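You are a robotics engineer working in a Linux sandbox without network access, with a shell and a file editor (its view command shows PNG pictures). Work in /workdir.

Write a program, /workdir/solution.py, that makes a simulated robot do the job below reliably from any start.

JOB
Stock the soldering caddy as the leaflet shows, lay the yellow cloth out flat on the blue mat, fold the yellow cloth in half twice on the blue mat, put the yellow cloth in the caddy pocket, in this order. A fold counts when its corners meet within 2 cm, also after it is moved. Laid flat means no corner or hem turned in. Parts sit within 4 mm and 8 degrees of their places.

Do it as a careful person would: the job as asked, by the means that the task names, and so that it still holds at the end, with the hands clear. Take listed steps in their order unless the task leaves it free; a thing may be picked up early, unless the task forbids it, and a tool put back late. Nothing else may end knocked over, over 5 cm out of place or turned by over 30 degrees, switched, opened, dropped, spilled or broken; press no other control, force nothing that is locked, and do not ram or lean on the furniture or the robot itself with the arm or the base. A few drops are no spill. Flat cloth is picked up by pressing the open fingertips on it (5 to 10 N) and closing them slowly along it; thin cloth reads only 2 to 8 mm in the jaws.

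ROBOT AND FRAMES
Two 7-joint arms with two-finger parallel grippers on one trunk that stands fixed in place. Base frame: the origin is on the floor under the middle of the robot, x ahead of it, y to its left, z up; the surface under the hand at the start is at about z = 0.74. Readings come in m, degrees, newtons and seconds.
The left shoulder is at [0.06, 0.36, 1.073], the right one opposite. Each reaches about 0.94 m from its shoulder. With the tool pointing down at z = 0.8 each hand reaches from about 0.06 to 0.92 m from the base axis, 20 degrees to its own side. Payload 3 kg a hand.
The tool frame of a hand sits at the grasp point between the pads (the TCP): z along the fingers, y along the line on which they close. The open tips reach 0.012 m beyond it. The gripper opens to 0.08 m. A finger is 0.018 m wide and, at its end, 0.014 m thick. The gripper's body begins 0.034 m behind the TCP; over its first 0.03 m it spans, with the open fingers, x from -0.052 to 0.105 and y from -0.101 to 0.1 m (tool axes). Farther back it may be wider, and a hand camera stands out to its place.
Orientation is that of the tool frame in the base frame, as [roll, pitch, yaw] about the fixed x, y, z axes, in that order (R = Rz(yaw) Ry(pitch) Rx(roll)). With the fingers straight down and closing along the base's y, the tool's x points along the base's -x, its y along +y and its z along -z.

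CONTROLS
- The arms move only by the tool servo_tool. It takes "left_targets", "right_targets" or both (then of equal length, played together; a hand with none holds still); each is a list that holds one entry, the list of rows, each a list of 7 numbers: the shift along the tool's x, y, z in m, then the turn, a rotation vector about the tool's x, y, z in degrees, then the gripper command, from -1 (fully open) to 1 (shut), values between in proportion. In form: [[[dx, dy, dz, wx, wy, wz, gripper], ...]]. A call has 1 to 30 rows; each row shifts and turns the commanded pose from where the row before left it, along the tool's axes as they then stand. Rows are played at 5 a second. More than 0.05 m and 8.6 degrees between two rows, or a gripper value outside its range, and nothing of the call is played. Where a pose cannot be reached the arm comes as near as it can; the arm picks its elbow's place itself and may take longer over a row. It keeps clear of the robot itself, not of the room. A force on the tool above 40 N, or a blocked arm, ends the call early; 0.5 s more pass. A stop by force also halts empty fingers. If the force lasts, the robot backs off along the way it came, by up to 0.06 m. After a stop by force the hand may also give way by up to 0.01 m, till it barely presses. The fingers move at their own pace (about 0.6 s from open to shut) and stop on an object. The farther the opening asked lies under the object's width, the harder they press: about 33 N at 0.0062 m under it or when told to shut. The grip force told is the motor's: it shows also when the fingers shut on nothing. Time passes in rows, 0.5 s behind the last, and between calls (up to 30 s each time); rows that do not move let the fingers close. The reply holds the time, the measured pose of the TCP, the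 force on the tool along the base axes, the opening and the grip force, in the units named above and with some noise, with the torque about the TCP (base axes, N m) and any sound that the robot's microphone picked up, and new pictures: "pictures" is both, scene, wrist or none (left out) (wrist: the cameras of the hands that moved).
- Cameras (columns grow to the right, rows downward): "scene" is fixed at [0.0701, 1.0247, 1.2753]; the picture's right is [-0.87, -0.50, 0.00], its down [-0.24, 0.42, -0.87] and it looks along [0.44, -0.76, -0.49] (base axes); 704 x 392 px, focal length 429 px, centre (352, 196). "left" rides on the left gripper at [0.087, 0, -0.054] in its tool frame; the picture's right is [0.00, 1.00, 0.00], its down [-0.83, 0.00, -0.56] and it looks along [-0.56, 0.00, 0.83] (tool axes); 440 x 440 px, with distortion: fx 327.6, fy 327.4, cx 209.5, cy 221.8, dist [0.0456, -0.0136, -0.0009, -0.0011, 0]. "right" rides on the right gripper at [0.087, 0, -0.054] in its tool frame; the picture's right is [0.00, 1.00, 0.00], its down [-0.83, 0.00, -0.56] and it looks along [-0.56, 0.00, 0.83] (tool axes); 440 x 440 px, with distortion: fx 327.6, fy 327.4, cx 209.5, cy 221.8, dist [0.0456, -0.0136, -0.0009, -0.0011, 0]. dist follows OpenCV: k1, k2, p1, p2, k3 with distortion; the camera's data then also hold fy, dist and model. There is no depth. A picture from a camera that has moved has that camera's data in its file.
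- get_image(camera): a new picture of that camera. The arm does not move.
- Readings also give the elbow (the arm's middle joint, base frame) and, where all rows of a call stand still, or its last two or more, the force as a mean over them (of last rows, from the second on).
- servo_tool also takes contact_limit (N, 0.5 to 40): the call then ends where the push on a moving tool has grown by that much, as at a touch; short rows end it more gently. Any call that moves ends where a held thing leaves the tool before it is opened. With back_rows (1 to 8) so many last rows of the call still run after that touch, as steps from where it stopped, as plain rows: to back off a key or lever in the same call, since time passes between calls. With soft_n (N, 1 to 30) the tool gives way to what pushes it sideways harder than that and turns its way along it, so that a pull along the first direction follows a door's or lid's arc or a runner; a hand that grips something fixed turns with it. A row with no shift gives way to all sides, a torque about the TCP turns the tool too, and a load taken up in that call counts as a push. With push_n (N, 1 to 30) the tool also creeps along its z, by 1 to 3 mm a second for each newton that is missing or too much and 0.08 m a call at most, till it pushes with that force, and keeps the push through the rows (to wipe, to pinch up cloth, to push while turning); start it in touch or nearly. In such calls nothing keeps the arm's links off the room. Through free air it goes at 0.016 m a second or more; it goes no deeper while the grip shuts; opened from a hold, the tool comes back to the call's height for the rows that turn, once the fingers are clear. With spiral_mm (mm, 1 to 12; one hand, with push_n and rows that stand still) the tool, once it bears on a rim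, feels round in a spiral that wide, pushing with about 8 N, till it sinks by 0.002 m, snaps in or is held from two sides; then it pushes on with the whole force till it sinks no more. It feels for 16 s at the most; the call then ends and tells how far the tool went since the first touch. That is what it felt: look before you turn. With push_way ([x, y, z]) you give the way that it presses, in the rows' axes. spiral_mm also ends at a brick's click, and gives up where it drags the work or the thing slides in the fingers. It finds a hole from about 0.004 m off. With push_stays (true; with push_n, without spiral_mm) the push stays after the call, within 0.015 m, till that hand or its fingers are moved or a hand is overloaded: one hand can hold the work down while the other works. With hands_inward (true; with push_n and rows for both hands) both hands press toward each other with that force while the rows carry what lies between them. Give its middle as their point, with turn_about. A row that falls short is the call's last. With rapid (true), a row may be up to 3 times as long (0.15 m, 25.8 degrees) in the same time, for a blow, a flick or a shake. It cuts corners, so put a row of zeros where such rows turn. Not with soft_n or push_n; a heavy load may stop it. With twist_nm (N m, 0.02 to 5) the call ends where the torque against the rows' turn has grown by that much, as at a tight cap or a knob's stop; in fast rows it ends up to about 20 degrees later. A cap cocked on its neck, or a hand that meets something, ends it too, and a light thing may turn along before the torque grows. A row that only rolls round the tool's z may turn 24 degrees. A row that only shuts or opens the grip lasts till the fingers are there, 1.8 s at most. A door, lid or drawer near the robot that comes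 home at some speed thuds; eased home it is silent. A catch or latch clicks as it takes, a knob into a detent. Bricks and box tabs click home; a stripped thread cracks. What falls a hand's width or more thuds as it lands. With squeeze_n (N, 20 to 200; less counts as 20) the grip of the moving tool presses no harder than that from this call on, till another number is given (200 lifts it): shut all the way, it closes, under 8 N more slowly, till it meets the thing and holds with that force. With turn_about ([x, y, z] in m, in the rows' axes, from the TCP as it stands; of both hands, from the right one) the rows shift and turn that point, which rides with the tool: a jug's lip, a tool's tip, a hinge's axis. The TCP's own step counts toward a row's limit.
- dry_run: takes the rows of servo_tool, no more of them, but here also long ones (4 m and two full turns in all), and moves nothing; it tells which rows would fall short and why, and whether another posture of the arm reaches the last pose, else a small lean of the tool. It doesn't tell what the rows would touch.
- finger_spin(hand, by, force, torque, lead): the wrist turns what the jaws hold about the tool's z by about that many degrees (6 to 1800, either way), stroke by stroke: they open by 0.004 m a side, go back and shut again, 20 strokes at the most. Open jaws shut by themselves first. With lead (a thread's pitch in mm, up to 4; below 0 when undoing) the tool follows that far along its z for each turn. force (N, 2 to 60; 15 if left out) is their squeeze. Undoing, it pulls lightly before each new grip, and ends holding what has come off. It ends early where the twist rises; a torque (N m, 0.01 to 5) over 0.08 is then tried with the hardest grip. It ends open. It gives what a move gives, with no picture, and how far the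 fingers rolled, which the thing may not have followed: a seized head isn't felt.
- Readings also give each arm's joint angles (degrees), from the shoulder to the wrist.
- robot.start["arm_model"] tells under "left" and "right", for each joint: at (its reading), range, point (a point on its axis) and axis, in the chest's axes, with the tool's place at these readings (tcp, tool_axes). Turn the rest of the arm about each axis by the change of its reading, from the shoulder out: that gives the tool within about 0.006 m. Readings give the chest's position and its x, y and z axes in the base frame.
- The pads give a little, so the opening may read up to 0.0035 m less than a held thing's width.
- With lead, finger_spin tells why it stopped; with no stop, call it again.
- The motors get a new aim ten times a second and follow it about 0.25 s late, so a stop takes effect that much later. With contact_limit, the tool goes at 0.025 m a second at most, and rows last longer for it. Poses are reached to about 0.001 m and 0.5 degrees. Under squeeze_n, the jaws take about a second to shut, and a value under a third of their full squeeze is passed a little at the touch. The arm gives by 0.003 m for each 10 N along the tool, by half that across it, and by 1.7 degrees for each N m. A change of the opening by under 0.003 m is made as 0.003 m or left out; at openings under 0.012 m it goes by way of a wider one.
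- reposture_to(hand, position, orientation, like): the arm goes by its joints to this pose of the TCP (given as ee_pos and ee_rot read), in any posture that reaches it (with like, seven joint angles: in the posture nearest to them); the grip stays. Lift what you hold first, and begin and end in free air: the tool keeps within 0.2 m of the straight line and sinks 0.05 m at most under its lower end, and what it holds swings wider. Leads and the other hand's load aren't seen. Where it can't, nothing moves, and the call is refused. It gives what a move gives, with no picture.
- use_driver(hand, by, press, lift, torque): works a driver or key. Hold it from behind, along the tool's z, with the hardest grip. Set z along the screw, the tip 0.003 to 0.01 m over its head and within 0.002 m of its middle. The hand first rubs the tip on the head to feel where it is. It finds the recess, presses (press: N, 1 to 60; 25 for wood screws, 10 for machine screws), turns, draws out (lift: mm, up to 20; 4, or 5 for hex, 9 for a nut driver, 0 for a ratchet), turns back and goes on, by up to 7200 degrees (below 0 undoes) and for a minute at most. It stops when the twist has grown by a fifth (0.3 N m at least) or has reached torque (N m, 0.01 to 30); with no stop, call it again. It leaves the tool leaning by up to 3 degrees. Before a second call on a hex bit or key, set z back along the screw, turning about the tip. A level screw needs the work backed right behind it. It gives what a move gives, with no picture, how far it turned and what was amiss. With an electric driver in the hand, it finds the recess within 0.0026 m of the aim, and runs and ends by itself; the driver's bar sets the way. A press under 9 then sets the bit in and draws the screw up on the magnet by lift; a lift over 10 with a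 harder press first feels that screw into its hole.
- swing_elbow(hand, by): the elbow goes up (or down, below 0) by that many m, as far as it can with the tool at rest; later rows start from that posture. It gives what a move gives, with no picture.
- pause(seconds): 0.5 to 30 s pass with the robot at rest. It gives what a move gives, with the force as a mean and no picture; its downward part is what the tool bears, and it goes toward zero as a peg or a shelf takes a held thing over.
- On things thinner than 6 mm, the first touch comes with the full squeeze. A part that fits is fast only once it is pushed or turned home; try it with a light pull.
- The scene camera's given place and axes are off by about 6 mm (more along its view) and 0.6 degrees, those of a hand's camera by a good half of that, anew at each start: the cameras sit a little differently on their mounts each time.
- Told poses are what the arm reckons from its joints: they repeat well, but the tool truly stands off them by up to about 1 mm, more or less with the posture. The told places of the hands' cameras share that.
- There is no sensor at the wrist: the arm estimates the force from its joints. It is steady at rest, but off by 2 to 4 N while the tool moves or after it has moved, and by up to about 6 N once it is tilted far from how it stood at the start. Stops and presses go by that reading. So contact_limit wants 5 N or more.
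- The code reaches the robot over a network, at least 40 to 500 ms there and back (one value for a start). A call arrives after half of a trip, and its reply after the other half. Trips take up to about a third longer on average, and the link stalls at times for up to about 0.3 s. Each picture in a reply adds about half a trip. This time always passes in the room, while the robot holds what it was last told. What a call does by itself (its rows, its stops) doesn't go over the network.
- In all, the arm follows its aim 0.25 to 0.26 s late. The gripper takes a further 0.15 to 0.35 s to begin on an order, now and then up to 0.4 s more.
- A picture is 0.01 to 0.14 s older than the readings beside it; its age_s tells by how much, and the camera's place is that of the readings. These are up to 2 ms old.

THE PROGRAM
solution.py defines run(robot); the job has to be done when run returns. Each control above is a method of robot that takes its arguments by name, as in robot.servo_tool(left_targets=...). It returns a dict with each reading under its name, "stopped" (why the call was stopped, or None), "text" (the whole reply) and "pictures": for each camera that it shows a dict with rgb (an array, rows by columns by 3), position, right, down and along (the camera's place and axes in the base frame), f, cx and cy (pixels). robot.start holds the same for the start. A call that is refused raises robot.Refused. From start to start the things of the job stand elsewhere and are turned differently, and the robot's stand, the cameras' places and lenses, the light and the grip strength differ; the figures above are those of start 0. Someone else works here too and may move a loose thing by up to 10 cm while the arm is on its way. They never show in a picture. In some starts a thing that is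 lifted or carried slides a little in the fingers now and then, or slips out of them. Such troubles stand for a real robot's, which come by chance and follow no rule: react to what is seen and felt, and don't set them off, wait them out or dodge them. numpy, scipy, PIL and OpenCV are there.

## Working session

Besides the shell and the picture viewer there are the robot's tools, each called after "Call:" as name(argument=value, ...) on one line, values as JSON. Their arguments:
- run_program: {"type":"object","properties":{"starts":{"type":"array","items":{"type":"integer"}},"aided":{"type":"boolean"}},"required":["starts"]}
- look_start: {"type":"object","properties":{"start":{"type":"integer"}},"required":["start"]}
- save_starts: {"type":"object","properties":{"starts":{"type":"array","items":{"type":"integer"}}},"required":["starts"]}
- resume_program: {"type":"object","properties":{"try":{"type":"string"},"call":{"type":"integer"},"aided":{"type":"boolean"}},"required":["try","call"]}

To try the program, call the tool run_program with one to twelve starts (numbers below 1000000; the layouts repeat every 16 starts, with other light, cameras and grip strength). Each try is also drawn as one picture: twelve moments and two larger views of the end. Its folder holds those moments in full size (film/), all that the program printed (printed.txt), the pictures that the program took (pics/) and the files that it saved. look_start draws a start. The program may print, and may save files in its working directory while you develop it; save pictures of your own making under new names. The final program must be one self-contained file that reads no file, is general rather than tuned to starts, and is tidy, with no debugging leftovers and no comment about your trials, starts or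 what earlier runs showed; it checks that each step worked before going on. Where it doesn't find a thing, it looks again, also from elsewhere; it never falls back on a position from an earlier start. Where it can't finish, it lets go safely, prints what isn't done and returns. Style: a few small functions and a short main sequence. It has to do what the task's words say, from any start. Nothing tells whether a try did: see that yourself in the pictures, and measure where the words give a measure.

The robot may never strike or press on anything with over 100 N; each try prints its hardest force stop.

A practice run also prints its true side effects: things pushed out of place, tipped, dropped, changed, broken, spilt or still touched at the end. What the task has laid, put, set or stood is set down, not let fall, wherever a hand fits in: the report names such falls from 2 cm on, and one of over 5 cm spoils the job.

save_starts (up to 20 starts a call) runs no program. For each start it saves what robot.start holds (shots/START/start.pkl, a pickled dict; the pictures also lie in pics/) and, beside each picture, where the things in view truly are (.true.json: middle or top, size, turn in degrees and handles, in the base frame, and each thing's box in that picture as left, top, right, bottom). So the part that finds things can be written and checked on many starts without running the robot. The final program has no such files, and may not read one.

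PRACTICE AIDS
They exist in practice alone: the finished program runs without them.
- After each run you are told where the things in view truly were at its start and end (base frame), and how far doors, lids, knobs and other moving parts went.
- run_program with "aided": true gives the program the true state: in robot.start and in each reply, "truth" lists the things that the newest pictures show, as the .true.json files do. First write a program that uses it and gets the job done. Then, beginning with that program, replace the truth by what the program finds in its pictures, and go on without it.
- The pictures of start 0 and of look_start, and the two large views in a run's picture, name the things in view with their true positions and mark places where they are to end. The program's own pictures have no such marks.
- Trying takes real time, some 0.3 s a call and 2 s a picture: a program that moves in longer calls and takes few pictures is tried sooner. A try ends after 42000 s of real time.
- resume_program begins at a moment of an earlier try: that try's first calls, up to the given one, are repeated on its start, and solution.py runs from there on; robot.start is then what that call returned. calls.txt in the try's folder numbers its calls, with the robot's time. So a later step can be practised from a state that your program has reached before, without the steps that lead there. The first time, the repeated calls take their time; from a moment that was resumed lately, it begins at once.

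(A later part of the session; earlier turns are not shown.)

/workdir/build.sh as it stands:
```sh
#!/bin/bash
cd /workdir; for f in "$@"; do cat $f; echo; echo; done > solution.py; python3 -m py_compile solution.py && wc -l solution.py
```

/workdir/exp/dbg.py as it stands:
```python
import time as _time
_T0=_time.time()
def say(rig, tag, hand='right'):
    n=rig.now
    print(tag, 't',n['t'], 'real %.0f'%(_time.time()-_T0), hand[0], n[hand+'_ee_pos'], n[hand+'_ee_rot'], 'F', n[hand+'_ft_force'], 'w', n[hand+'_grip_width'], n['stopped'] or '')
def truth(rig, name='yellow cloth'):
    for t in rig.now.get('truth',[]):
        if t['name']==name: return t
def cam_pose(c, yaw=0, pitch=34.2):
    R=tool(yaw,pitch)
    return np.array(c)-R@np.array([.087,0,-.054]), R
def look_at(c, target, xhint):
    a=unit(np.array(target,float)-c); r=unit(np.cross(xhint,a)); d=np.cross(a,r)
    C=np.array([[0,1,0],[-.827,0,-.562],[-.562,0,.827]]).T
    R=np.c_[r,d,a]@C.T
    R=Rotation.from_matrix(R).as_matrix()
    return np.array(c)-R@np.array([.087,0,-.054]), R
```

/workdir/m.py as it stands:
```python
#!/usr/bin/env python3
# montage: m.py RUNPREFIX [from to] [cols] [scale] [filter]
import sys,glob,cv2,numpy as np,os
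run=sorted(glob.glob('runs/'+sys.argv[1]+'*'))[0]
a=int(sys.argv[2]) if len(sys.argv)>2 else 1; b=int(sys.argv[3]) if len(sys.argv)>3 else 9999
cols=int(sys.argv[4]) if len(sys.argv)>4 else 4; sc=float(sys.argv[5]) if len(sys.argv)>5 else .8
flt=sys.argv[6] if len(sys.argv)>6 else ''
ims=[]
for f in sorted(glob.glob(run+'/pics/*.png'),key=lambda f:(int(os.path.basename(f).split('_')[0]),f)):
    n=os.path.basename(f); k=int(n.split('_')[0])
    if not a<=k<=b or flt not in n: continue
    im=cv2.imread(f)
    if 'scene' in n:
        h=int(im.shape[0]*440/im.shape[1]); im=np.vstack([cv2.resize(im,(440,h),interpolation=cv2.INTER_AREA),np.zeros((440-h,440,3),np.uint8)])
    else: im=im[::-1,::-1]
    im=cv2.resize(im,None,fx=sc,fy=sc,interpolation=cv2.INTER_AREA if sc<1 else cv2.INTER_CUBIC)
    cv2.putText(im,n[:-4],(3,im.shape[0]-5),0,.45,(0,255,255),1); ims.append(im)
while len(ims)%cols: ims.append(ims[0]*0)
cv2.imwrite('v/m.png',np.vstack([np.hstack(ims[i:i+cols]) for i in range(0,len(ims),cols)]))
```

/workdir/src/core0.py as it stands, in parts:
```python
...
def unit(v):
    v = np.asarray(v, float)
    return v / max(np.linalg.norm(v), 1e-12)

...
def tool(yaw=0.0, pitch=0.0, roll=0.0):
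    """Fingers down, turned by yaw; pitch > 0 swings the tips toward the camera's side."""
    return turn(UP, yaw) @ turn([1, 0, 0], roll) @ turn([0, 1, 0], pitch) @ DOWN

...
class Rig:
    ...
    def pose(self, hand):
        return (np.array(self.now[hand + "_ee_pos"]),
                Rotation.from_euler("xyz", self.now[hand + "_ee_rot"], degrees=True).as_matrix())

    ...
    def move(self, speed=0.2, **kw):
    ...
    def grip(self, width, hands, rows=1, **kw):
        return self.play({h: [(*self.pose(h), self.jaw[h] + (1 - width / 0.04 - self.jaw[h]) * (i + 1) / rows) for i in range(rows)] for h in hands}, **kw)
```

View /workdir/v/m.png

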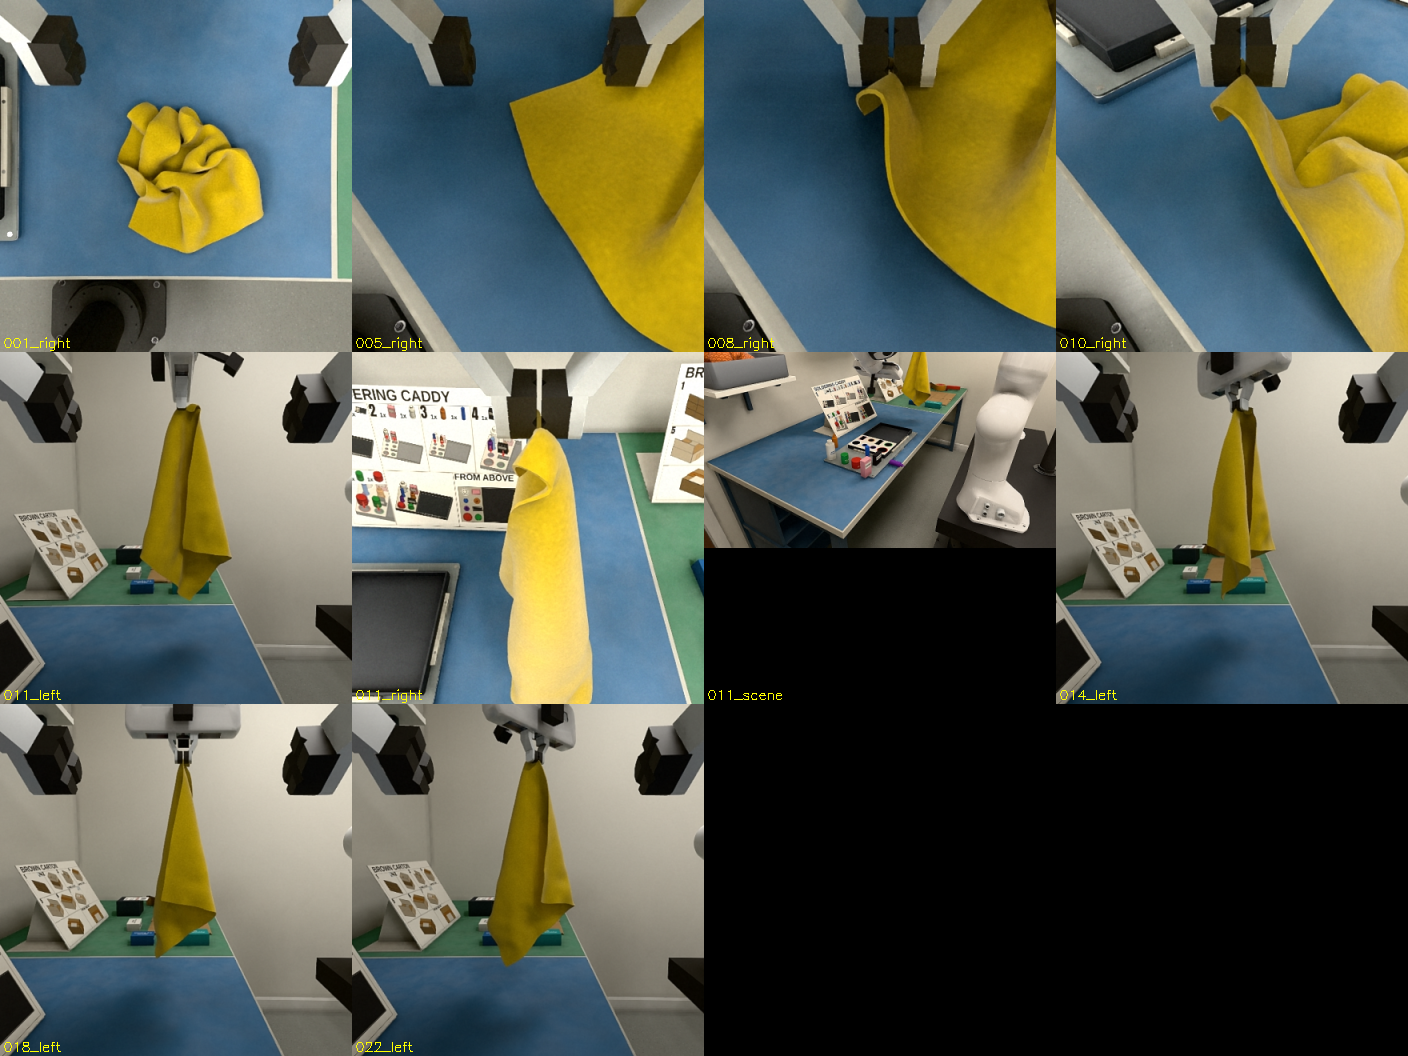

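```bash
cd /workdir; which gcc g++ cc clang; python3 -c "import numba" 2>&1 | tail -1
cat > src/view0.py <<'EOF'
class View:
    def __init__(self, shot, mount=np.zeros(6)):
        self.rgb, self.shot = shot["rgb"], shot
        told = np.c_[shot["right"], shot["down"], shot["along"]]
        self.R = Rotation.from_matrix(told).as_matrix() @ Rotation.from_rotvec(mount[3:]).as_matrix()
        self.at = shot["position"] + told @ mount[:3]
        self.K = np.array([[shot["f"], 0, shot["cx"]], [0, shot.get("fy", shot["f"]), shot["cy"]], [0, 0, 1]])
        self.dist = np.array(shot.get("dist", np.zeros(5)), float)

    def pixels(self, points):
        c = (points - self.at) @ self.R
        x, y = (np.clip(c[..., i] / np.maximum(c[..., 2], 1e-6), -1.5, 1.5) for i in (0, 1))
        k1, k2, p1, p2, _ = self.dist
        r2 = x * x + y * y
        gain = 1 + r2 * (k1 + k2 * r2)
        u = x * gain + 2 * p1 * x * y + p2 * (r2 + 2 * x * x)
        v = y * gain + p1 * (r2 + 2 * y * y) + 2 * p2 * x * y
        return np.stack([u * self.K[0, 0] + self.K[0, 2], v * self.K[1, 1] + self.K[1, 2]], -1)

    def rays(self, pixels):
        flat = cv2.undistortPoints(np.array(pixels, float).reshape(-1, 1, 2), self.K, self.dist)[:, 0]
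        return np.c_[flat, np.ones(len(flat))] @ self.R.T

    def on_level(self, pixels, z):
        rays = self.rays(pixels)
        return self.at + rays * ((z - self.at[2]) / rays[:, 2:])

def yellow(rgb):
    r, g, b = cv2.GaussianBlur(rgb.astype(np.float32), (0, 0), 0.7).transpose(2, 0, 1)
    return (np.minimum(r, g) - b > 0.35 * r + 4) & (g > 0.62 * r) & (r > 0.9 * g)

def cloth_outline(view, z=0.743):
    outlines, _ = cv2.findContours(yellow(view.rgb).astype(np.uint8), cv2.RETR_EXTERNAL, cv2.CHAIN_APPROX_NONE)
    return view.on_level(max(outlines, key=cv2.contourArea)[:, 0], z)[:, :2]
EOF
cat > exp/e2.py <<'EOF'
def cl(rig,tag):
    c=truth(rig)
    if c: print(tag,c['own_corners'],c['lies_open'])
def pinch(rig,hand,g,inw,width=.05):
    yaw=(np.degrees(np.arctan2(inw[1],inw[0])))%180-90
    rig.move(**{hand:[([g[0],g[1],.83],tool(yaw),width),([g[0],g[1],.76],None)]})
    rig.grip(0,[hand],rows=7,push_n=7,pictures='wrist'); say(rig,'shut',hand)
    return yaw
def run(robot):
    rig=Rig(robot)
    allt={t['name']:t for t in robot.start['truth']}
    bx,by,_=allt['caddy board']['centre']; x0=bx-.185; ye=by-.25
    over=cam_pose([x0+.27,ye-.22,1.2],0,30)
    rig.move(left=cam_pose([bx,by+.12,1.15],0,34),right=over,pictures='wrist'); say(rig,'look'); cl(rig,'start')
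    v=View(rig.now['pictures']['right'])
    rig.move(left=look_at(np.array([bx-.05,by+.42,1.1]),[bx-.03,by+.24,.76],[1,0,0]),pictures='wrist'); say(rig,'l','left')
    rig.move(left=look_at(np.array([bx+.0,by+.05,1.1]),[bx-.03,by+.24,.76],[1,0,0]),pictures='wrist'); say(rig,'l','left')
    rig.move(left=look_at(np.array([bx+.12,by+.22,1.12]),[bx-.0,by+.2,.76],[0,1,0]),pictures='wrist'); say(rig,'l','left')
    o=cloth_outline(v,.75); m=o.mean(0)
    sc=np.linalg.norm(o-m,axis=1)-5*np.maximum(0,o[:,1]-(ye-.05))-5*np.maximum(0,x0+.06-o[:,0])
    g=o[np.argmax(sc)]; inw=unit(m-g)
    yc=ye-.25
    for k in range(2):
        yaw=pinch(rig,'right',g+inw*.012,inw)
        rig.move(right=[([g[0],g[1],.95],None),([x0+.08,yc,1.17],tool(0)),([x0+.46,yc,.79],None),([x0+.47,yc,.765],None)],speed=.24)
        say(rig,'laid')
        rig.grip(.05,['right'])
        rig.move(right=[([x0+.47,yc,.82],None,.08),over],speed=.24,pictures='wrist'); cl(rig,'lay%d'%k)
        o=cloth_outline(View(rig.now['pictures']['right']))
        d=np.linalg.norm(o-[x0+.47,yc],axis=1); g=o[np.argmax(d)]
        near=o[np.linalg.norm(o-g,axis=1)<.04]; inw=unit(near.mean(0)-g); print('far',g,d.max())
    say(rig,'end')
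EOF
./build.sh src/core0.py src/view0.py exp/dbg.py exp/e2.py
```

```text
ModuleNotFoundError: No module named 'numba'
172 solution.py
which: no gcc in (/usr/local/sbin:/usr/local/bin:/usr/sbin:/usr/bin:/sbin:/bin)
which: no g++ in (/usr/local/sbin:/usr/local/bin:/usr/sbin:/usr/bin:/sbin:/bin)
which: no cc in (/usr/local/sbin:/usr/local/bin:/usr/sbin:/usr/bin:/sbin:/bin)
which: no clang in (/usr/local/sbin:/usr/local/bin:/usr/sbin:/usr/bin:/sbin:/bin)
```

Call:
run_program(starts=[1,3,4,8,11,15], aided=true)

```text
start 1: the program ran to its end; ended at 52 s after 14 calls; force stops 0; side effects: none; picture: runs/004_start1/film.png
truly, at the start (base frame, m): cleaner bottle middle [0.62, 0.485, 0.796], turned 93.0 degrees; flux bottle middle [0.615, 0.404, 0.79], turned -68.0 degrees; solder paste jar middle [0.519, 0.408, 0.772], turned -145.0 degrees; solder tube middle [0.556, 0.461, 0.789], turned -54.0 degrees; tip tinner pot middle [0.533, 0.529, 0.765], turned -121.0 degrees; solder mask bottle middle [0.408, 0.534, 0.776], turned 127.0 degrees; swab box middle [0.638, 0.538, 0.778], turned 165.0 degrees; braid box middle [0.36, 0.431, 0.749], turned -52.0 degrees; yellow cloth middle [0.592, -0.141, 0.757], its own corners [[0.702, -0.122, 0.744], [0.647, -0.193, 0.741], [0.547, -0.156, 0.741], [0.551, -0.037, 0.741]], 28% lying open; blue mat top [0.745, 0.195, 0.74], turned 90.0 degrees; caddy pocket top [0.535, 0.141, 0.754], turned -90.0 degrees; soldering caddy middle [0.535, 0.204, 0.761], turned -90.0 degrees; caddy board middle [0.535, 0.27, 0.75], turned -90.0 degrees; caddy leaflet middle [0.871, 0.162, 0.873], turned -104.0 degrees
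truly, at the end (base frame, m): cleaner bottle middle [0.62, 0.485, 0.796], turned 93.0 degrees; flux bottle middle [0.615, 0.404, 0.79], turned -68.0 degrees; solder paste jar middle [0.519, 0.408, 0.772], turned -145.0 degrees; solder tube middle [0.556, 0.461, 0.789], turned -54.0 degrees; tip tinner pot middle [0.533, 0.529, 0.765], turned -121.0 degrees; solder mask bottle middle [0.408, 0.534, 0.776], turned 127.0 degrees; swab box middle [0.638, 0.538, 0.778], turned 165.0 degrees; braid box middle [0.36, 0.431, 0.749], turned -52.0 degrees; yellow cloth middle [0.656, -0.235, 0.756], its own corners [[0.579, -0.188, 0.741], [0.503, -0.268, 0.741], [0.664, -0.212, 0.741], [0.839, -0.26, 0.741]], 38% lying open; caddy pocket top [0.535, 0.141, 0.754], turned -90.0 degrees; soldering caddy middle [0.535, 0.204, 0.761], turned -90.0 degrees; caddy board middle [0.535, 0.27, 0.75], turned -90.0 degrees
look t 3.8 real 9 r [0.6679, -0.2005, 1.1098] [179.9, -30.2, -179.9] F [-0.6, -0.2, -0.3] w 0.0799 
start [[0.702, -0.122, 0.744], [0.647, -0.193, 0.741], [0.547, -0.156, 0.741], [0.551, -0.037, 0.741]] 0.28
l t 6.9 real 15 l [0.5335, 0.6455, 1.0187] [-148.3, -27.3, 164.1] F [0.1, -3.0, -2.3] w 0.0799 
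l t 9.3 real 21 l [0.5691, 0.3673, 1.0158] [144.2, -32.8, -158.5] F [-1.0, -1.9, 2.6] w 0.0799 
l t 13.8 real 29 l [0.6249, 0.5262, 1.0284] [156.8, -35.1, -76.5] F [-0.3, -2.0, -1.6] w 0.0799 
shut t 19.9 real 62 r [0.6887, -0.1216, 0.7573] [179.9, 0.3, 97.3] F [-0.1, 2.1, 2.7] w 0.0 
laid t 26.9 real 81 r [0.82, -0.23, 0.7637] [-180.0, 0.0, -179.9] F [0.4, -0.5, 1.4] w 0.0 
lay0 [[0.694, -0.108, 0.741], [0.648, -0.193, 0.741], [0.547, -0.156, 0.741], [0.551, -0.037, 0.741]] 0.28
far [ 0.50922212 -0.06039238] 0.354047499727696
shut t 41.6 real 158 r [0.5204, -0.065, 0.7548] [-179.7, 0.0, -112.9] F [0.3, -1.6, 6.6] w 0.0076 
laid t 47.8 real 218 r [0.8195, -0.2325, 0.7613] [-179.9, -0.4, 179.8] F [-2.0, -1.0, 3.4] w 0.0021 
lay1 [[0.579, -0.188, 0.741], [0.503, -0.268, 0.741], [0.664, -0.212, 0.741], [0.839, -0.26, 0.741]] 0.38
far [ 0.50348503 -0.27260009] 0.31936890430066345
end t 51.8 real 232 r [0.6672, -0.201, 1.1093] [179.6, -29.3, -179.7] F [-0.2, 0.4, -0.5] w 0.0799

start 3: the program ran to its end; ended at 45 s after 14 calls; force stops 0; side effects: none; picture: runs/004_start3/film.png
truly, at the start (base frame, m): cleaner bottle middle [0.581, 0.386, 0.796], turned -90.0 degrees; flux bottle middle [0.676, 0.287, 0.754], turned 89.0 degrees; solder paste jar middle [0.514, 0.46, 0.757], turned 4.0 degrees; solder tube middle [0.579, 0.439, 0.779], turned 136.0 degrees; tip tinner pot middle [0.454, 0.431, 0.764], turned -66.0 degrees; solder mask bottle middle [0.436, 0.347, 0.786], turned -58.0 degrees; swab box middle [0.502, 0.327, 0.788], turned 70.0 degrees; braid box middle [0.372, 0.38, 0.776], turned -116.0 degrees; yellow cloth middle [0.447, -0.254, 0.762], its own corners [[0.544, -0.235, 0.741], [0.485, -0.3, 0.741], [0.408, -0.291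, 0.741], [0.458, -0.149, 0.76]], 22% lying open; blue mat top [0.695, 0.095, 0.74], turned 90.0 degrees; caddy pocket top [0.485, 0.041, 0.754], turned -90.0 degrees; soldering caddy middle [0.485, 0.104, 0.761], turned -90.0 degrees; caddy board middle [0.485, 0.17, 0.75], turned -90.0 degrees; caddy leaflet middle [0.793, -0.002, 0.873], turned -83.0 degrees
truly, at the end (base frame, m): cleaner bottle middle [0.581, 0.386, 0.796], turned -90.0 degrees; flux bottle middle [0.676, 0.287, 0.754], turned 89.0 degrees; solder paste jar middle [0.514, 0.46, 0.757], turned 4.0 degrees; solder tube middle [0.579, 0.439, 0.779], turned 136.0 degrees; tip tinner pot middle [0.454, 0.431, 0.764], turned -66.0 degrees; solder mask bottle middle [0.436, 0.347, 0.786], turned -58.0 degrees; swab box middle [0.502, 0.327, 0.788], turned 70.0 degrees; braid box middle [0.372, 0.38, 0.776], turned -116.0 degrees; yellow cloth middle [0.609, -0.309, 0.752], its own corners [[0.797, -0.344, 0.75], [0.578, -0.303, 0.741], [0.452, -0.344, 0.741], [0.54, -0.308, 0.76]], 37% lying open; blue mat top [0.695, 0.095, 0.74], turned 90.0 degrees; caddy pocket top [0.485, 0.041, 0.754], turned -90.0 degrees; soldering caddy middle [0.485, 0.104, 0.761], turned -90.0 degrees; caddy board middle [0.485, 0.17, 0.75], turned -90.0 degrees; caddy leaflet middle [0.793, -0.002, 0.873], turned -83.0 degrees
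truly, parts that move: brown carton left wall turns from 90 (shut) to 0 (open) degrees: 2 at the start, 2 to 2 on the way, 2 at the end
look t 1.8 real 5 r [0.6179, -0.2997, 1.109] [179.8, -29.9, -179.9] F [-0.2, 0.7, -2.0] w 0.08 
start [[0.544, -0.235, 0.741], [0.485, -0.3, 0.741], [0.408, -0.291, 0.741], [0.458, -0.149, 0.76]] 0.22
l t 4.2 real 10 l [0.4797, 0.5472, 1.021] [-148.2, -27.2, 164.3] F [2.0, -0.2, 1.4] w 0.08 
l t 6.6 real 16 l [0.5196, 0.2664, 1.0145] [144.2, -32.7, -158.7] F [-1.5, 3.6, 0.7] w 0.08 
l t 10.5 real 25 l [0.5748, 0.4269, 1.0293] [157.2, -35.2, -76.2] F [2.2, -0.4, 0.8] w 0.08 
shut t 17.3 real 69 r [0.4365, -0.3299, 0.7545] [179.9, 0.1, 170.1] F [-1.2, 0.7, 5.5] w 0.0025 
laid t 22.8 real 120 r [0.7698, -0.3319, 0.7628] [-179.5, 0.0, 179.8] F [-0.3, -1.4, 1.7] w 0.0025 
lay0 [[0.517, -0.284, 0.741], [0.651, -0.327, 0.741], [0.704, -0.325, 0.764], [0.578, -0.352, 0.759]] 0.29
far [ 0.52266819 -0.28081408] 0.2521750989857187
shut t 33.6 real 189 r [0.5336, -0.2773, 0.7545] [179.9, -0.3, 97.7] F [1.9, 1.0, 5.8] w 0.0022 
laid t 40.3 real 249 r [0.7692, -0.3316, 0.7611] [179.8, -0.4, -180.0] F [0.1, -0.3, 1.1] w 0.0022 
lay1 [[0.797, -0.344, 0.75], [0.578, -0.303, 0.741], [0.452, -0.344, 0.741], [0.54, -0.308, 0.76]] 0.37
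far [ 0.44303061 -0.31839183] 0.32717538102684945
end t 44.6 real 270 r [0.6184, -0.299, 1.1097] [-179.6, -29.8, 179.6] F [0.4, 0.4, -1.5] w 0.0797

start 4: the program ran to its end; ended at 42 s after 14 calls; force stops 0; side effects: none; picture: runs/004_start4/film.png
truly, at the start (base frame, m): cleaner bottle middle [0.535, 0.547, 0.76], turned -11.0 degrees; flux bottle middle [0.585, 0.339, 0.78], turned -31.0 degrees; solder paste jar middle [0.469, 0.436, 0.772], turned -90.0 degrees; solder tube middle [0.492, 0.521, 0.75], turned 180.0 degrees; tip tinner pot middle [0.376, 0.491, 0.762], turned 155.0 degrees; solder mask bottle middle [0.308, 0.431, 0.786], turned -23.0 degrees; swab box middle [0.26, 0.533, 0.761], turned -48.0 degrees; braid box middle [0.28, 0.377, 0.772], turned 175.0 degrees; yellow cloth middle [0.441, -0.191, 0.756], its own corners [[0.527, -0.11, 0.743], [0.511, -0.207, 0.741], [0.411, -0.235, 0.741], [0.356, -0.118, 0.751]], 32% lying open; blue mat top [0.645, 0.145, 0.74], turned 90.0 degrees; caddy pocket top [0.435, 0.091, 0.754], turned -90.0 degrees; soldering caddy middle [0.435, 0.154, 0.761], turned -90.0 degrees; caddy board middle [0.435, 0.22, 0.75], turned -90.0 degrees
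truly, at the end (base frame, m): cleaner bottle middle [0.535, 0.547, 0.76], turned -11.0 degrees; flux bottle middle [0.585, 0.339, 0.78], turned -31.0 degrees; solder paste jar middle [0.469, 0.436, 0.772], turned -90.0 degrees; solder tube middle [0.492, 0.521, 0.75], turned 180.0 degrees; tip tinner pot middle [0.376, 0.491, 0.762], turned 155.0 degrees; solder mask bottle middle [0.308, 0.431, 0.786], turned -23.0 degrees; swab box middle [0.26, 0.533, 0.761], turned -48.0 degrees; braid box middle [0.28, 0.377, 0.772], turned 175.0 degrees; yellow cloth middle [0.538, -0.289, 0.752], its own corners [[0.507, -0.282, 0.741], [0.365, -0.352, 0.741], [0.513, -0.294, 0.741], [0.745, -0.284, 0.754]], 48% lying open; blue mat top [0.645, 0.145, 0.74], turned 90.0 degrees; caddy pocket top [0.435, 0.091, 0.754], turned -90.0 degrees; soldering caddy middle [0.435, 0.154, 0.761], turned -90.0 degrees; caddy board middle [0.435, 0.22, 0.75], turned -90.0 degrees
look t 2.2 real 7 r [0.5685, -0.2505, 1.1099] [-179.9, -30.1, -180.0] F [-0.8, 0.2, 1.3] w 0.08 
start [[0.527, -0.11, 0.743], [0.511, -0.207, 0.741], [0.411, -0.235, 0.741], [0.356, -0.118, 0.751]] 0.32
l t 4.3 real 12 l [0.4304, 0.5976, 1.0199] [-148.0, -27.1, 164.0] F [-0.1, -2.2, 3.7] w 0.08 
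l t 6.5 real 18 l [0.4704, 0.3176, 1.0141] [144.0, -32.9, -158.7] F [-1.1, -1.7, -0.3] w 0.08 
l t 10.1 real 25 l [0.5241, 0.477, 1.0296] [157.1, -35.0, -75.9] F [0.7, -2.3, 3.7] w 0.08 
shut t 16.2 real 59 r [0.5121, -0.1145, 0.7552] [-179.9, 0.2, 128.9] F [-1.2, -1.0, 8.4] w 0.0 
laid t 22.0 real 75 r [0.7209, -0.2789, 0.7625] [179.6, -0.3, -179.7] F [-0.2, 1.2, 1.9] w 0.0 
lay0 [[0.525, -0.11, 0.741], [0.512, -0.208, 0.741], [0.411, -0.235, 0.741], [0.356, -0.118, 0.751]] 0.32
far [ 0.32358505 -0.13807678] 0.42105464716501156
shut t 32.2 real 115 r [0.3346, -0.1413, 0.7566] [179.7, 0.0, -108.2] F [-1.6, 1.4, 5.2] w 0.0019 
laid t 38.4 real 173 r [0.72, -0.2829, 0.765] [179.8, 0.1, 179.7] F [1.1, -2.2, 4.4] w 0.0019 
lay1 [[0.507, -0.282, 0.741], [0.365, -0.352, 0.741], [0.513, -0.294, 0.741], [0.745, -0.284, 0.754]] 0.48
far [ 0.36118242 -0.34754456] 0.3651196051469747
end t 42.2 real 198 r [0.5682, -0.2507, 1.1095] [-179.9, -29.8, -179.8] F [0.4, -0.1, 0.4] w 0.08

start 8: the program ran to its end; ended at 57 s after 14 calls; force stops 0; side effects: none; picture: runs/004_start8/film.png
truly, at the start (base frame, m): cleaner bottle middle [0.539, 0.45, 0.796], turned 8.0 degrees; flux bottle middle [0.589, 0.323, 0.78], turned 11.0 degrees; solder paste jar middle [0.375, 0.45, 0.772], turned 70.0 degrees; solder tube middle [0.449, 0.485, 0.779], turned -25.0 degrees; tip tinner pot middle [0.49, 0.373, 0.767], turned -20.0 degrees; solder mask bottle middle [0.256, 0.371, 0.752], turned -89.0 degrees; swab box middle [0.391, 0.367, 0.788], turned 5.0 degrees; braid box middle [0.262, 0.426, 0.749], turned 95.0 degrees; yellow cloth middle [0.496, -0.202, 0.757], its own corners [[0.587, -0.156, 0.749], [0.549, -0.227, 0.741], [0.441, -0.249, 0.741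], [0.394, -0.144, 0.741]], 25% lying open; blue mat top [0.645, 0.145, 0.74], turned 90.0 degrees; caddy pocket top [0.435, 0.091, 0.754], turned -90.0 degrees; soldering caddy middle [0.435, 0.154, 0.761], turned -90.0 degrees; caddy board middle [0.435, 0.22, 0.75], turned -90.0 degrees; caddy leaflet middle [0.751, 0.06, 0.873], turned -98.0 degrees
truly, at the end (base frame, m): cleaner bottle middle [0.539, 0.45, 0.796], turned 8.0 degrees; flux bottle middle [0.589, 0.323, 0.78], turned 11.0 degrees; solder paste jar middle [0.375, 0.45, 0.772], turned 70.0 degrees; solder tube middle [0.449, 0.485, 0.779], turned -25.0 degrees; tip tinner pot middle [0.49, 0.373, 0.767], turned -20.0 degrees; solder mask bottle middle [0.256, 0.371, 0.752], turned -89.0 degrees; swab box middle [0.391, 0.367, 0.788], turned 5.0 degrees; braid box middle [0.262, 0.426, 0.749], turned 95.0 degrees; yellow cloth middle [0.624, -0.282, 0.753], its own corners [[0.492, -0.232, 0.741], [0.668, -0.254, 0.741], [0.694, -0.337, 0.757], [0.55, -0.357, 0.741]], 33% lying open; blue mat top [0.645, 0.145, 0.74], turned 90.0 degrees; caddy pocket top [0.435, 0.091, 0.754], turned -90.0 degrees; soldering caddy middle [0.435, 0.154, 0.761], turned -90.0 degrees; caddy board middle [0.435, 0.22, 0.75], turned -90.0 degrees
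truly, parts that move: brown carton left top flap turns from 90 (shut) to 0 (open) degrees: 0 at the start, 0 to 0 on the way, 0 at the end
look t 3.0 real 8 r [0.5669, -0.2489, 1.1103] [179.8, -30.1, -179.8] F [-1.0, 0.6, 0.0] w 0.0799 
start [[0.587, -0.156, 0.749], [0.549, -0.227, 0.741], [0.441, -0.249, 0.741], [0.394, -0.144, 0.741]] 0.25
l t 6.7 real 16 l [0.4323, 0.5955, 1.0195] [-148.3, -27.4, 164.3] F [-1.0, -0.8, -1.0] w 0.0799 
l t 9.8 real 25 l [0.4692, 0.3173, 1.016] [144.2, -32.9, -158.7] F [0.8, 0.3, 1.3] w 0.0799 
l t 14.3 real 35 l [0.5243, 0.4771, 1.0282] [156.8, -35.2, -76.0] F [0.4, -1.7, 0.0] w 0.0799 
shut t 23.3 real 94 r [0.475, -0.2819, 0.7557] [179.8, 0.2, 170.9] F [-0.8, 0.6, 9.6] w 0.0029 
laid t 29.4 real 179 r [0.7199, -0.2804, 0.7619] [-179.8, -0.2, -180.0] F [-0.4, 1.3, 0.9] w 0.0029 
lay0 [[0.492, -0.232, 0.741], [0.668, -0.254, 0.741], [0.67, -0.295, 0.771], [0.55, -0.357, 0.741]] 0.31
far [ 0.4898338  -0.23317689] 0.23488056787093123
shut t 40.3 real 237 r [0.4982, -0.2395, 0.7538] [179.5, -0.1, -125.4] F [-3.8, -0.5, 11.8] w 0.0 
laid t 47.0 real 259 r [0.7204, -0.2799, 0.7644] [-179.7, 0.0, 179.8] F [-0.4, -1.0, 0.9] w 0.0 
lay1 [[0.492, -0.232, 0.741], [0.668, -0.254, 0.741], [0.694, -0.337, 0.757], [0.55, -0.357, 0.741]] 0.33
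far [ 0.49075467 -0.23140131] 0.23434003812527535
end t 56.2 real 307 r [0.5673, -0.2515, 1.1094] [180.0, -29.9, -179.9] F [-0.8, 1.5, -0.4] w 0.0799

start 11: the program ran to its end; ended at 41 s after 14 calls; force stops 0; side effects: none; picture: runs/004_start11/film.png
truly, at the start (base frame, m): cleaner bottle middle [0.631, 0.436, 0.796], turned -90.0 degrees; flux bottle middle [0.69, 0.359, 0.78], turned -88.0 degrees; solder paste jar middle [0.58, 0.371, 0.772], turned -48.0 degrees; solder tube middle [0.55, 0.483, 0.779], turned 134.0 degrees; tip tinner pot middle [0.501, 0.413, 0.767], turned -70.0 degrees; solder mask bottle middle [0.352, 0.442, 0.752], turned -89.0 degrees; swab box middle [0.447, 0.486, 0.778], turned -11.0 degrees; braid box middle [0.38, 0.337, 0.772], turned 28.0 degrees; yellow cloth middle [0.539, -0.233, 0.762], its own corners [[0.631, -0.21, 0.741], [0.572, -0.283, 0.741], [0.487, -0.229, 0.743], [0.583, -0.169, 0.744]], 20% lying open; blue mat top [0.745, 0.145, 0.74], turned 90.0 degrees; caddy pocket top [0.535, 0.091, 0.754], turned -90.0 degrees; soldering caddy middle [0.535, 0.154, 0.761], turned -90.0 degrees; caddy board middle [0.535, 0.22, 0.75], turned -90.0 degrees; caddy leaflet middle [0.837, 0.224, 0.873], turned -91.0 degrees
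truly, at the end (base frame, m): cleaner bottle middle [0.631, 0.436, 0.796], turned -90.0 degrees; flux bottle middle [0.69, 0.359, 0.78], turned -88.0 degrees; solder paste jar middle [0.58, 0.371, 0.772], turned -48.0 degrees; solder tube middle [0.55, 0.483, 0.779], turned 134.0 degrees; tip tinner pot middle [0.501, 0.413, 0.767], turned -70.0 degrees; solder mask bottle middle [0.352, 0.442, 0.752], turned -89.0 degrees; swab box middle [0.447, 0.486, 0.778], turned -11.0 degrees; braid box middle [0.38, 0.337, 0.772], turned 28.0 degrees; yellow cloth middle [0.527, -0.224, 0.755], its own corners [[0.631, -0.21, 0.741], [0.573, -0.283, 0.741], [0.473, -0.227, 0.746], [0.585, -0.163, 0.747]], 27% lying open; blue mat top [0.745, 0.145, 0.74], turned 90.0 degrees; caddy pocket top [0.535, 0.091, 0.754], turned -90.0 degrees; caddy leaflet middle [0.837, 0.224, 0.873], turned -91.0 degrees; soldering caddy middle [0.535, 0.154, 0.761], turned -90.0 degrees; caddy board middle [0.535, 0.22, 0.75], turned -90.0 degrees
look t 1.8 real 5 r [0.6683, -0.2501, 1.1097] [179.8, -30.0, 180.0] F [2.9, -1.6, 1.2] w 0.0802 
start [[0.631, -0.21, 0.741], [0.572, -0.283, 0.741], [0.487, -0.229, 0.743], [0.583, -0.169, 0.744]] 0.2
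l t 3.9 real 10 l [0.531, 0.5974, 1.0185] [-147.6, -27.0, 163.8] F [1.7, -2.3, 3.3] w 0.0802 
l t 6.2 real 14 l [0.5699, 0.3168, 1.0132] [143.6, -32.5, -158.3] F [-0.8, -1.7, 0.2] w 0.0802 
l t 9.9 real 22 l [0.6246, 0.4768, 1.0275] [156.6, -35.5, -76.0] F [2.3, -3.9, 3.4] w 0.0802 
shut t 16.5 real 68 r [0.4922, -0.1684, 0.7565] [-179.8, 0.1, -143.0] F [2.1, -2.1, 7.2] w 0.0 
laid t 22.0 real 88 r [0.8206, -0.2786, 0.7621] [-180.0, -0.5, -179.8] F [0.0, -0.4, 3.2] w 0.0 
lay0 [[0.631, -0.21, 0.741], [0.573, -0.283, 0.741], [0.484, -0.228, 0.741], [0.586, -0.165, 0.746]] 0.25
far [ 0.43190483 -0.20054079] 0.396145969257813
shut t 31.4 real 128 r [0.44, -0.2053, 0.7585] [179.6, -0.5, -111.6] F [2.1, -0.2, 1.3] w 0.0 
laid t 37.5 real 147 r [0.8199, -0.2806, 0.7668] [179.7, 0.0, 179.8] F [1.2, -0.4, 3.8] w 0.0 
lay1 [[0.631, -0.21, 0.741], [0.573, -0.283, 0.741], [0.473, -0.227, 0.746], [0.585, -0.163, 0.747]] 0.27
far [ 0.42334659 -0.22811143] 0.400032934335514
end t 41.4 real 157 r [0.668, -0.2498, 1.1099] [-179.9, -29.9, 180.0] F [2.2, -2.2, 2.5] w 0.0802

start 15: the program ran to its end; ended at 42 s after 14 calls; force stops 0; side effects: none; picture: runs/004_start15/film.png
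truly, at the start (base frame, m): cleaner bottle middle [0.528, 0.49, 0.76], turned -178.0 degrees; flux bottle middle [0.613, 0.294, 0.78], turned -179.0 degrees; solder paste jar middle [0.462, 0.368, 0.772], turned -2.0 degrees; solder tube middle [0.469, 0.32, 0.789], turned -90.0 degrees; tip tinner pot middle [0.405, 0.386, 0.767], turned -90.0 degrees; solder mask bottle middle [0.252, 0.348, 0.752], turned 90.0 degrees; swab box middle [0.3, 0.476, 0.752], turned 47.0 degrees; braid box middle [0.341, 0.32, 0.776], turned -90.0 degrees; yellow cloth middle [0.385, -0.214, 0.756], its own corners [[0.502, -0.205, 0.743], [0.434, -0.26, 0.741], [0.289, -0.224, 0.741], [0.328, -0.104, 0.741]], 31% lying open; blue mat top [0.645, 0.095, 0.74], turned 90.0 degrees; caddy pocket top [0.435, 0.041, 0.754], turned -90.0 degrees; caddy leaflet middle [0.758, 0.181, 0.873], turned -86.0 degrees; soldering caddy middle [0.435, 0.104, 0.761], turned -90.0 degrees; caddy board middle [0.435, 0.17, 0.75], turned -90.0 degrees
truly, at the end (base frame, m): cleaner bottle middle [0.528, 0.49, 0.76], turned -178.0 degrees; flux bottle middle [0.613, 0.294, 0.78], turned -179.0 degrees; solder paste jar middle [0.462, 0.368, 0.772], turned -2.0 degrees; solder tube middle [0.469, 0.32, 0.789], turned -90.0 degrees; tip tinner pot middle [0.405, 0.386, 0.767], turned -90.0 degrees; solder mask bottle middle [0.252, 0.348, 0.752], turned 90.0 degrees; swab box middle [0.3, 0.476, 0.752], turned 47.0 degrees; braid box middle [0.341, 0.32, 0.776], turned -90.0 degrees; yellow cloth middle [0.549, -0.333, 0.753], its own corners [[0.485, -0.316, 0.741], [0.392, -0.299, 0.741], [0.563, -0.336, 0.741], [0.733, -0.332, 0.741]], 39% lying open; blue mat top [0.645, 0.095, 0.74],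 turned 90.0 degrees; caddy pocket top [0.435, 0.041, 0.754], turned -90.0 degrees; soldering caddy middle [0.435, 0.104, 0.761], turned -90.0 degrees; caddy leaflet middle [0.758, 0.181, 0.873], turned -86.0 degrees; caddy board middle [0.435, 0.17, 0.75], turned -90.0 degrees
look t 1.7 real 5 r [0.5676, -0.3009, 1.1101] [179.9, -29.9, -179.9] F [1.0, 1.6, 1.0] w 0.08 
start [[0.502, -0.205, 0.743], [0.434, -0.26, 0.741], [0.289, -0.224, 0.741], [0.328, -0.104, 0.741]] 0.31
l t 3.8 real 11 l [0.4306, 0.5474, 1.0183] [-148.1, -27.0, 164.0] F [2.7, 1.4, -1.4] w 0.08 
l t 6.0 real 16 l [0.4706, 0.2673, 1.0144] [144.1, -32.9, -158.7] F [1.5, 2.2, -3.4] w 0.08 
l t 9.6 real 23 l [0.524, 0.4268, 1.0289] [156.6, -35.1, -76.0] F [1.5, 1.6, -0.3] w 0.08 
shut t 15.9 real 53 r [0.49, -0.1996, 0.7558] [-179.8, 0.3, 91.6] F [0.0, 1.6, 2.0] w 0.0 
laid t 22.7 real 70 r [0.7204, -0.329, 0.7638] [179.7, 0.0, -179.8] F [-0.2, -0.9, -0.4] w 0.0 
lay0 [[0.502, -0.206, 0.741], [0.443, -0.266, 0.741], [0.289, -0.224, 0.741], [0.328, -0.104, 0.741]] 0.32
far [ 0.30357101 -0.1328705 ] 0.46073109624213393
shut t 32.5 real 105 r [0.3127, -0.1406, 0.755] [179.9, -0.1, -117.5] F [0.3, 2.1, 3.6] w 0.0058 
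laid t 38.7 real 155 r [0.7212, -0.3301, 0.7619] [-179.9, -0.2, -180.0] F [-0.7, 1.8, 0.6] w 0.0026 
lay1 [[0.485, -0.316, 0.741], [0.392, -0.299, 0.741], [0.563, -0.336, 0.741], [0.733, -0.332, 0.741]] 0.39
far [ 0.39343473 -0.29832168] 0.32809814758842953
end t 42.2 real 172 r [0.5673, -0.3004, 1.11] [-179.9, -29.6, -180.0] F [-0.8, -0.1, 0.7] w 0.0797
```

```bash
cd /workdir; ls -ld --time-style=full-iso runs/*/solution.py runs/*/film.png | cut -c30-
```

```text
149 1970-01-01 00:00:00.000000000 +0000 runs/002_start0/film.png
661 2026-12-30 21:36:56.844239530 +0000 runs/002_start0/solution.py
656 1970-01-01 00:00:00.000000000 +0000 runs/003_start0/film.png
659 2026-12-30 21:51:15.733845946 +0000 runs/003_start0/solution.py
104 1970-01-01 00:00:00.000000000 +0000 runs/004_start1/film.png
984 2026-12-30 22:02:39.096233247 +0000 runs/004_start1/solution.py
792 1970-01-01 00:00:00.000000000 +0000 runs/004_start11/film.png
984 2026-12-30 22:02:38.511124295 +0000 runs/004_start11/solution.py
851 1970-01-01 00:00:00.000000000 +0000 runs/004_start15/film.png
984 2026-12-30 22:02:38.047135781 +0000 runs/004_start15/solution.py
563 1970-01-01 00:00:00.000000000 +0000 runs/004_start3/film.png
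984 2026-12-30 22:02:39.066279745 +0000 runs/004_start3/solution.py
042 1970-01-01 00:00:00.000000000 +0000 runs/004_start4/film.png
984 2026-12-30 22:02:37.766030075 +0000 runs/004_start4/solution.py
979 1970-01-01 00:00:00.000000000 +0000 runs/004_start8/film.png
984 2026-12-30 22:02:39.227904120 +0000 runs/004_start8/solution.py
```

```bash
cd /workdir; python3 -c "
import cv2,glob,numpy as np
rows=[]
for s in (1,3,4,8,15):
    fs=sorted(glob.glob(f'runs/004_start{s}/pics/*right.png'))[1:]
    rows.append(np.hstack([cv2.resize(cv2.imread(f)[::-1,::-1],(300,300),interpolation=cv2.INTER_AREA) for f in fs]))
cv2.imwrite('v/m.png',np.vstack(rows))"
```

```text
(no output)
```

View /workdir/v/m.png

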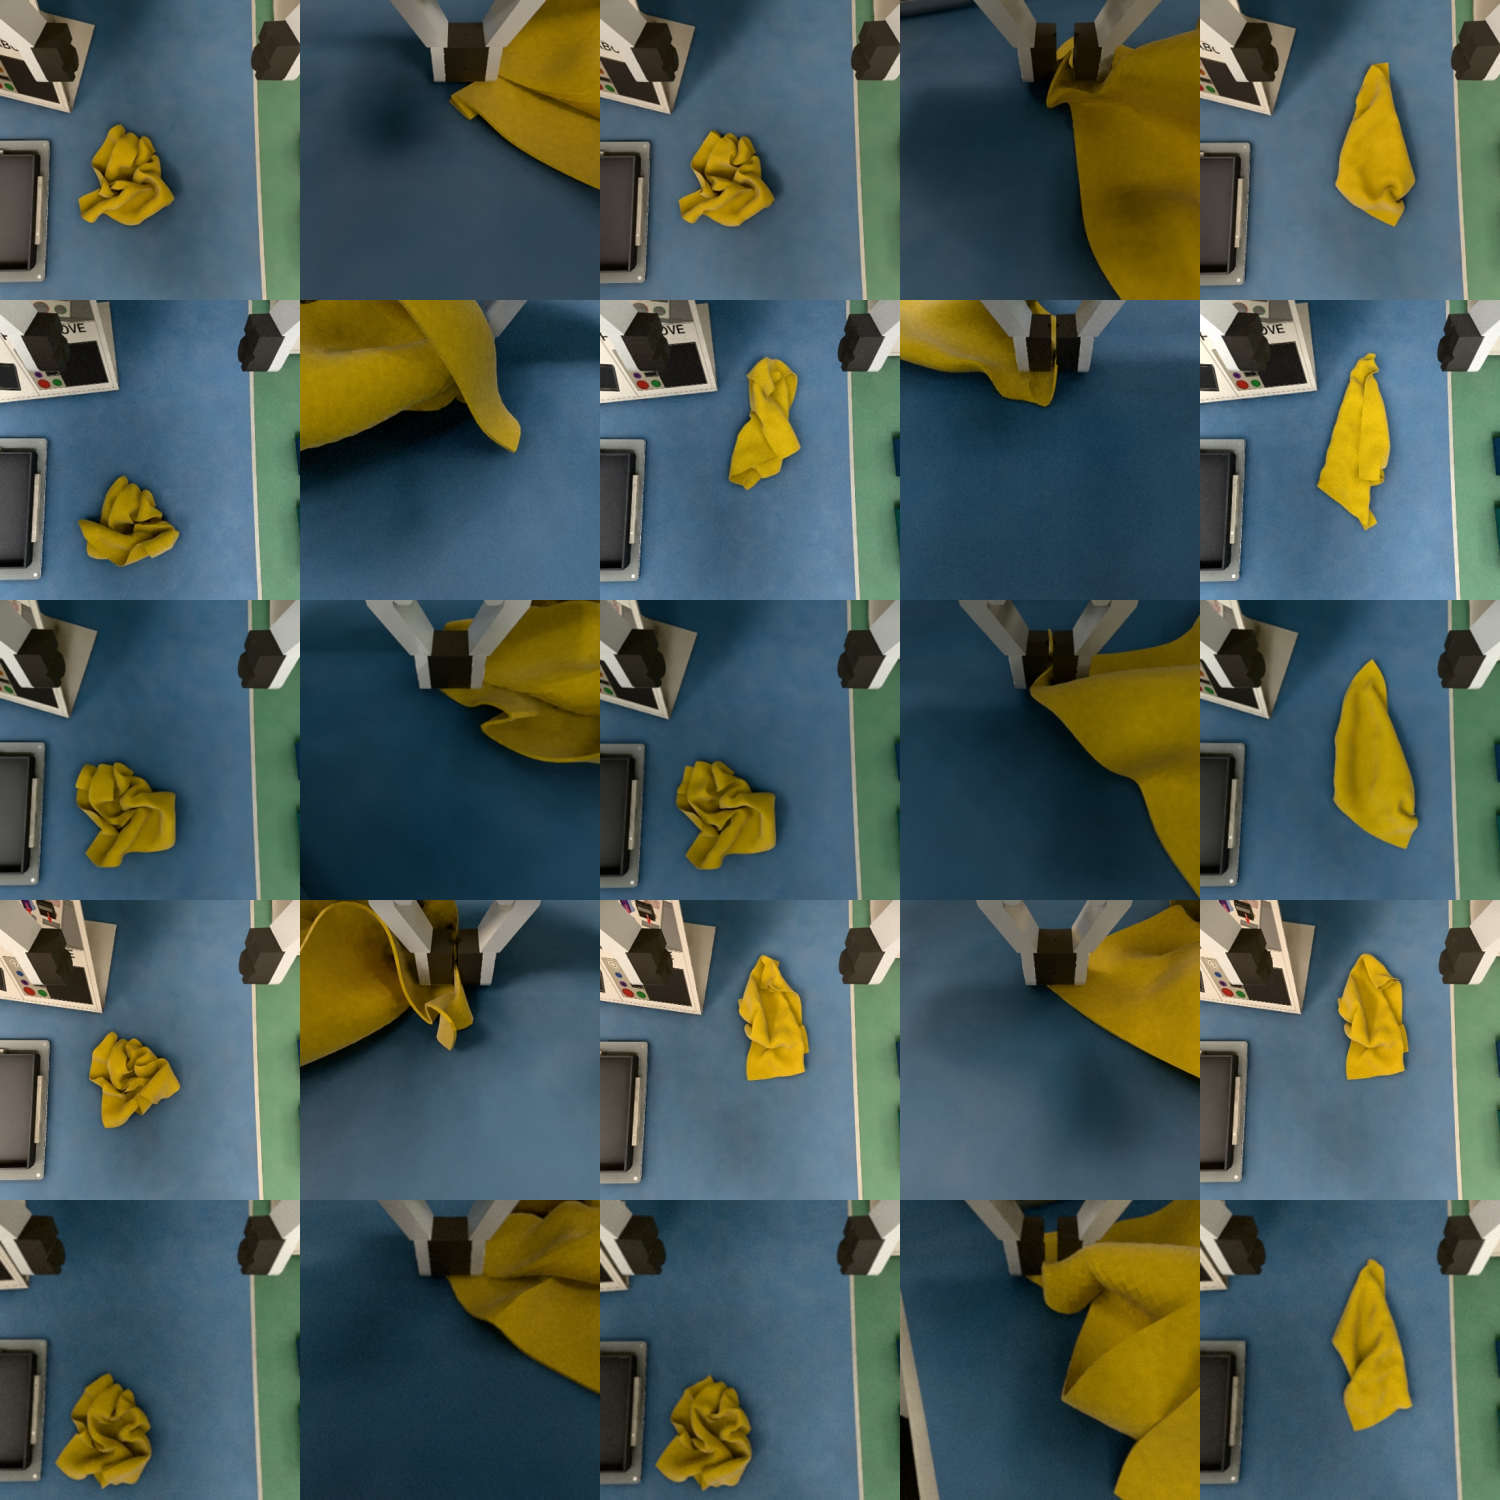

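```bash
cd /workdir
cat > exp/dbg.py <<'EOF'
import time as _time
_T0=_time.time()
_LOG=open('log.txt','w')
def log(*a):
    print(*[np.round(x,4).tolist() if isinstance(x,(np.ndarray,np.floating)) else x for x in a],file=_LOG,flush=True)
def say(rig, tag, hand='right'):
    n=rig.now
    log(tag, 't',n['t'], 'real %.0f'%(_time.time()-_T0), hand[0], n[hand+'_ee_pos'], n[hand+'_ee_rot'], 'F', n[hand+'_ft_force'], 'w', n[hand+'_grip_width'], n['stopped'] or '')
def truth(rig, name='yellow cloth'):
    for t in rig.now.get('truth',[]):
        if t['name']==name: return t
def cl(rig,tag):
    c=truth(rig)
    if c: log(tag,c['own_corners'],c['lies_open'])
def cam_pose(c, yaw=0, pitch=34.2):
    R=tool(yaw,pitch)
    return np.array(c)-R@np.array([.087,0,-.054]), R
def look_at(c, target, xhint):
    a=unit(np.array(target,float)-c); r=unit(np.cross(xhint,a)); d=np.cross(a,r)
    C=np.array([[0,1,0],[-.827,0,-.562],[-.562,0,.827]]).T
    R=np.c_[r,d,a]@C.T
    R=Rotation.from_matrix(R).as_matrix()
    return np.array(c)-R@np.array([.087,0,-.054]), R
EOF
cat > exp/e3.py <<'EOF'
def dry(rig,hand,ways):
    p,R=rig.pose(hand); rows=[]
    for q,S in ways:
        rows.append([float(v) for v in (*R.T@(np.array(q)-p),*Rotation.from_matrix(R.T@S).as_rotvec(degrees=True),-1)]); p,R=np.array(q),S
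    t=_time.time(); r=rig.robot.dry_run(**{hand+'_targets':[rows]})
    return r['text']+' [%.1f]'%(_time.time()-t)
def run(robot):
    rig=Rig(robot)
    rig.move(left=([.45,.5,1.05],tool(0)),right=([.45,-.5,1.05],tool(0)))
    for hand,s in (('right',-1),):
        for x in (.2,.23,.26,.29,.32):
            for yaw,pitch in ((0,0),(90,0),(-90,0),(180,0),(0,30),(0,-20)):
                log(hand,x,yaw,pitch,dry(rig,hand,[([.45,s*.36,.9],tool(yaw/2,pitch)),([x,s*.36,.9],tool(yaw,pitch)),([x,s*.36,.755],tool(yaw,pitch))]))
    for r in (.76,.79,.82,.85):
        for yaw,pitch in ((0,0),(-37,-15),(90,0)):
            q=np.array([.06,.36,.755])+r*np.array([.8,-.6,0])
            log('left',r,yaw,pitch,dry(rig,'left',[([.5,.1,.9],tool(yaw,pitch)),(q+[0,0,.1],tool(yaw,pitch)),(q,tool(yaw,pitch))]))
    log(rig.now['text'])
    rig.move(left=look_at(np.array([.52,.27,1.06]),[.52,0,1.06],[0,0,1]),right=([.52,0,1.0],tool(0)),pictures='wrist'); say(rig,'a'); say(rig,'a','left')
    rig.move(right=([.52,0,1.0],tool(-90))); robot.get_image(camera='left')
    rig.grip(0.03,['right']); robot.get_image(camera='left'); robot.get_image(camera='right')
    rig.move(right=([.52,0,1.0],tool(90))); robot.get_image(camera='left')
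    rig.grip(0.0,['right']); robot.get_image(camera='left'); robot.get_image(camera='right')
EOF
./build.sh src/core0.py src/view0.py exp/dbg.py exp/e3.py
```

```text
169 solution.py
```

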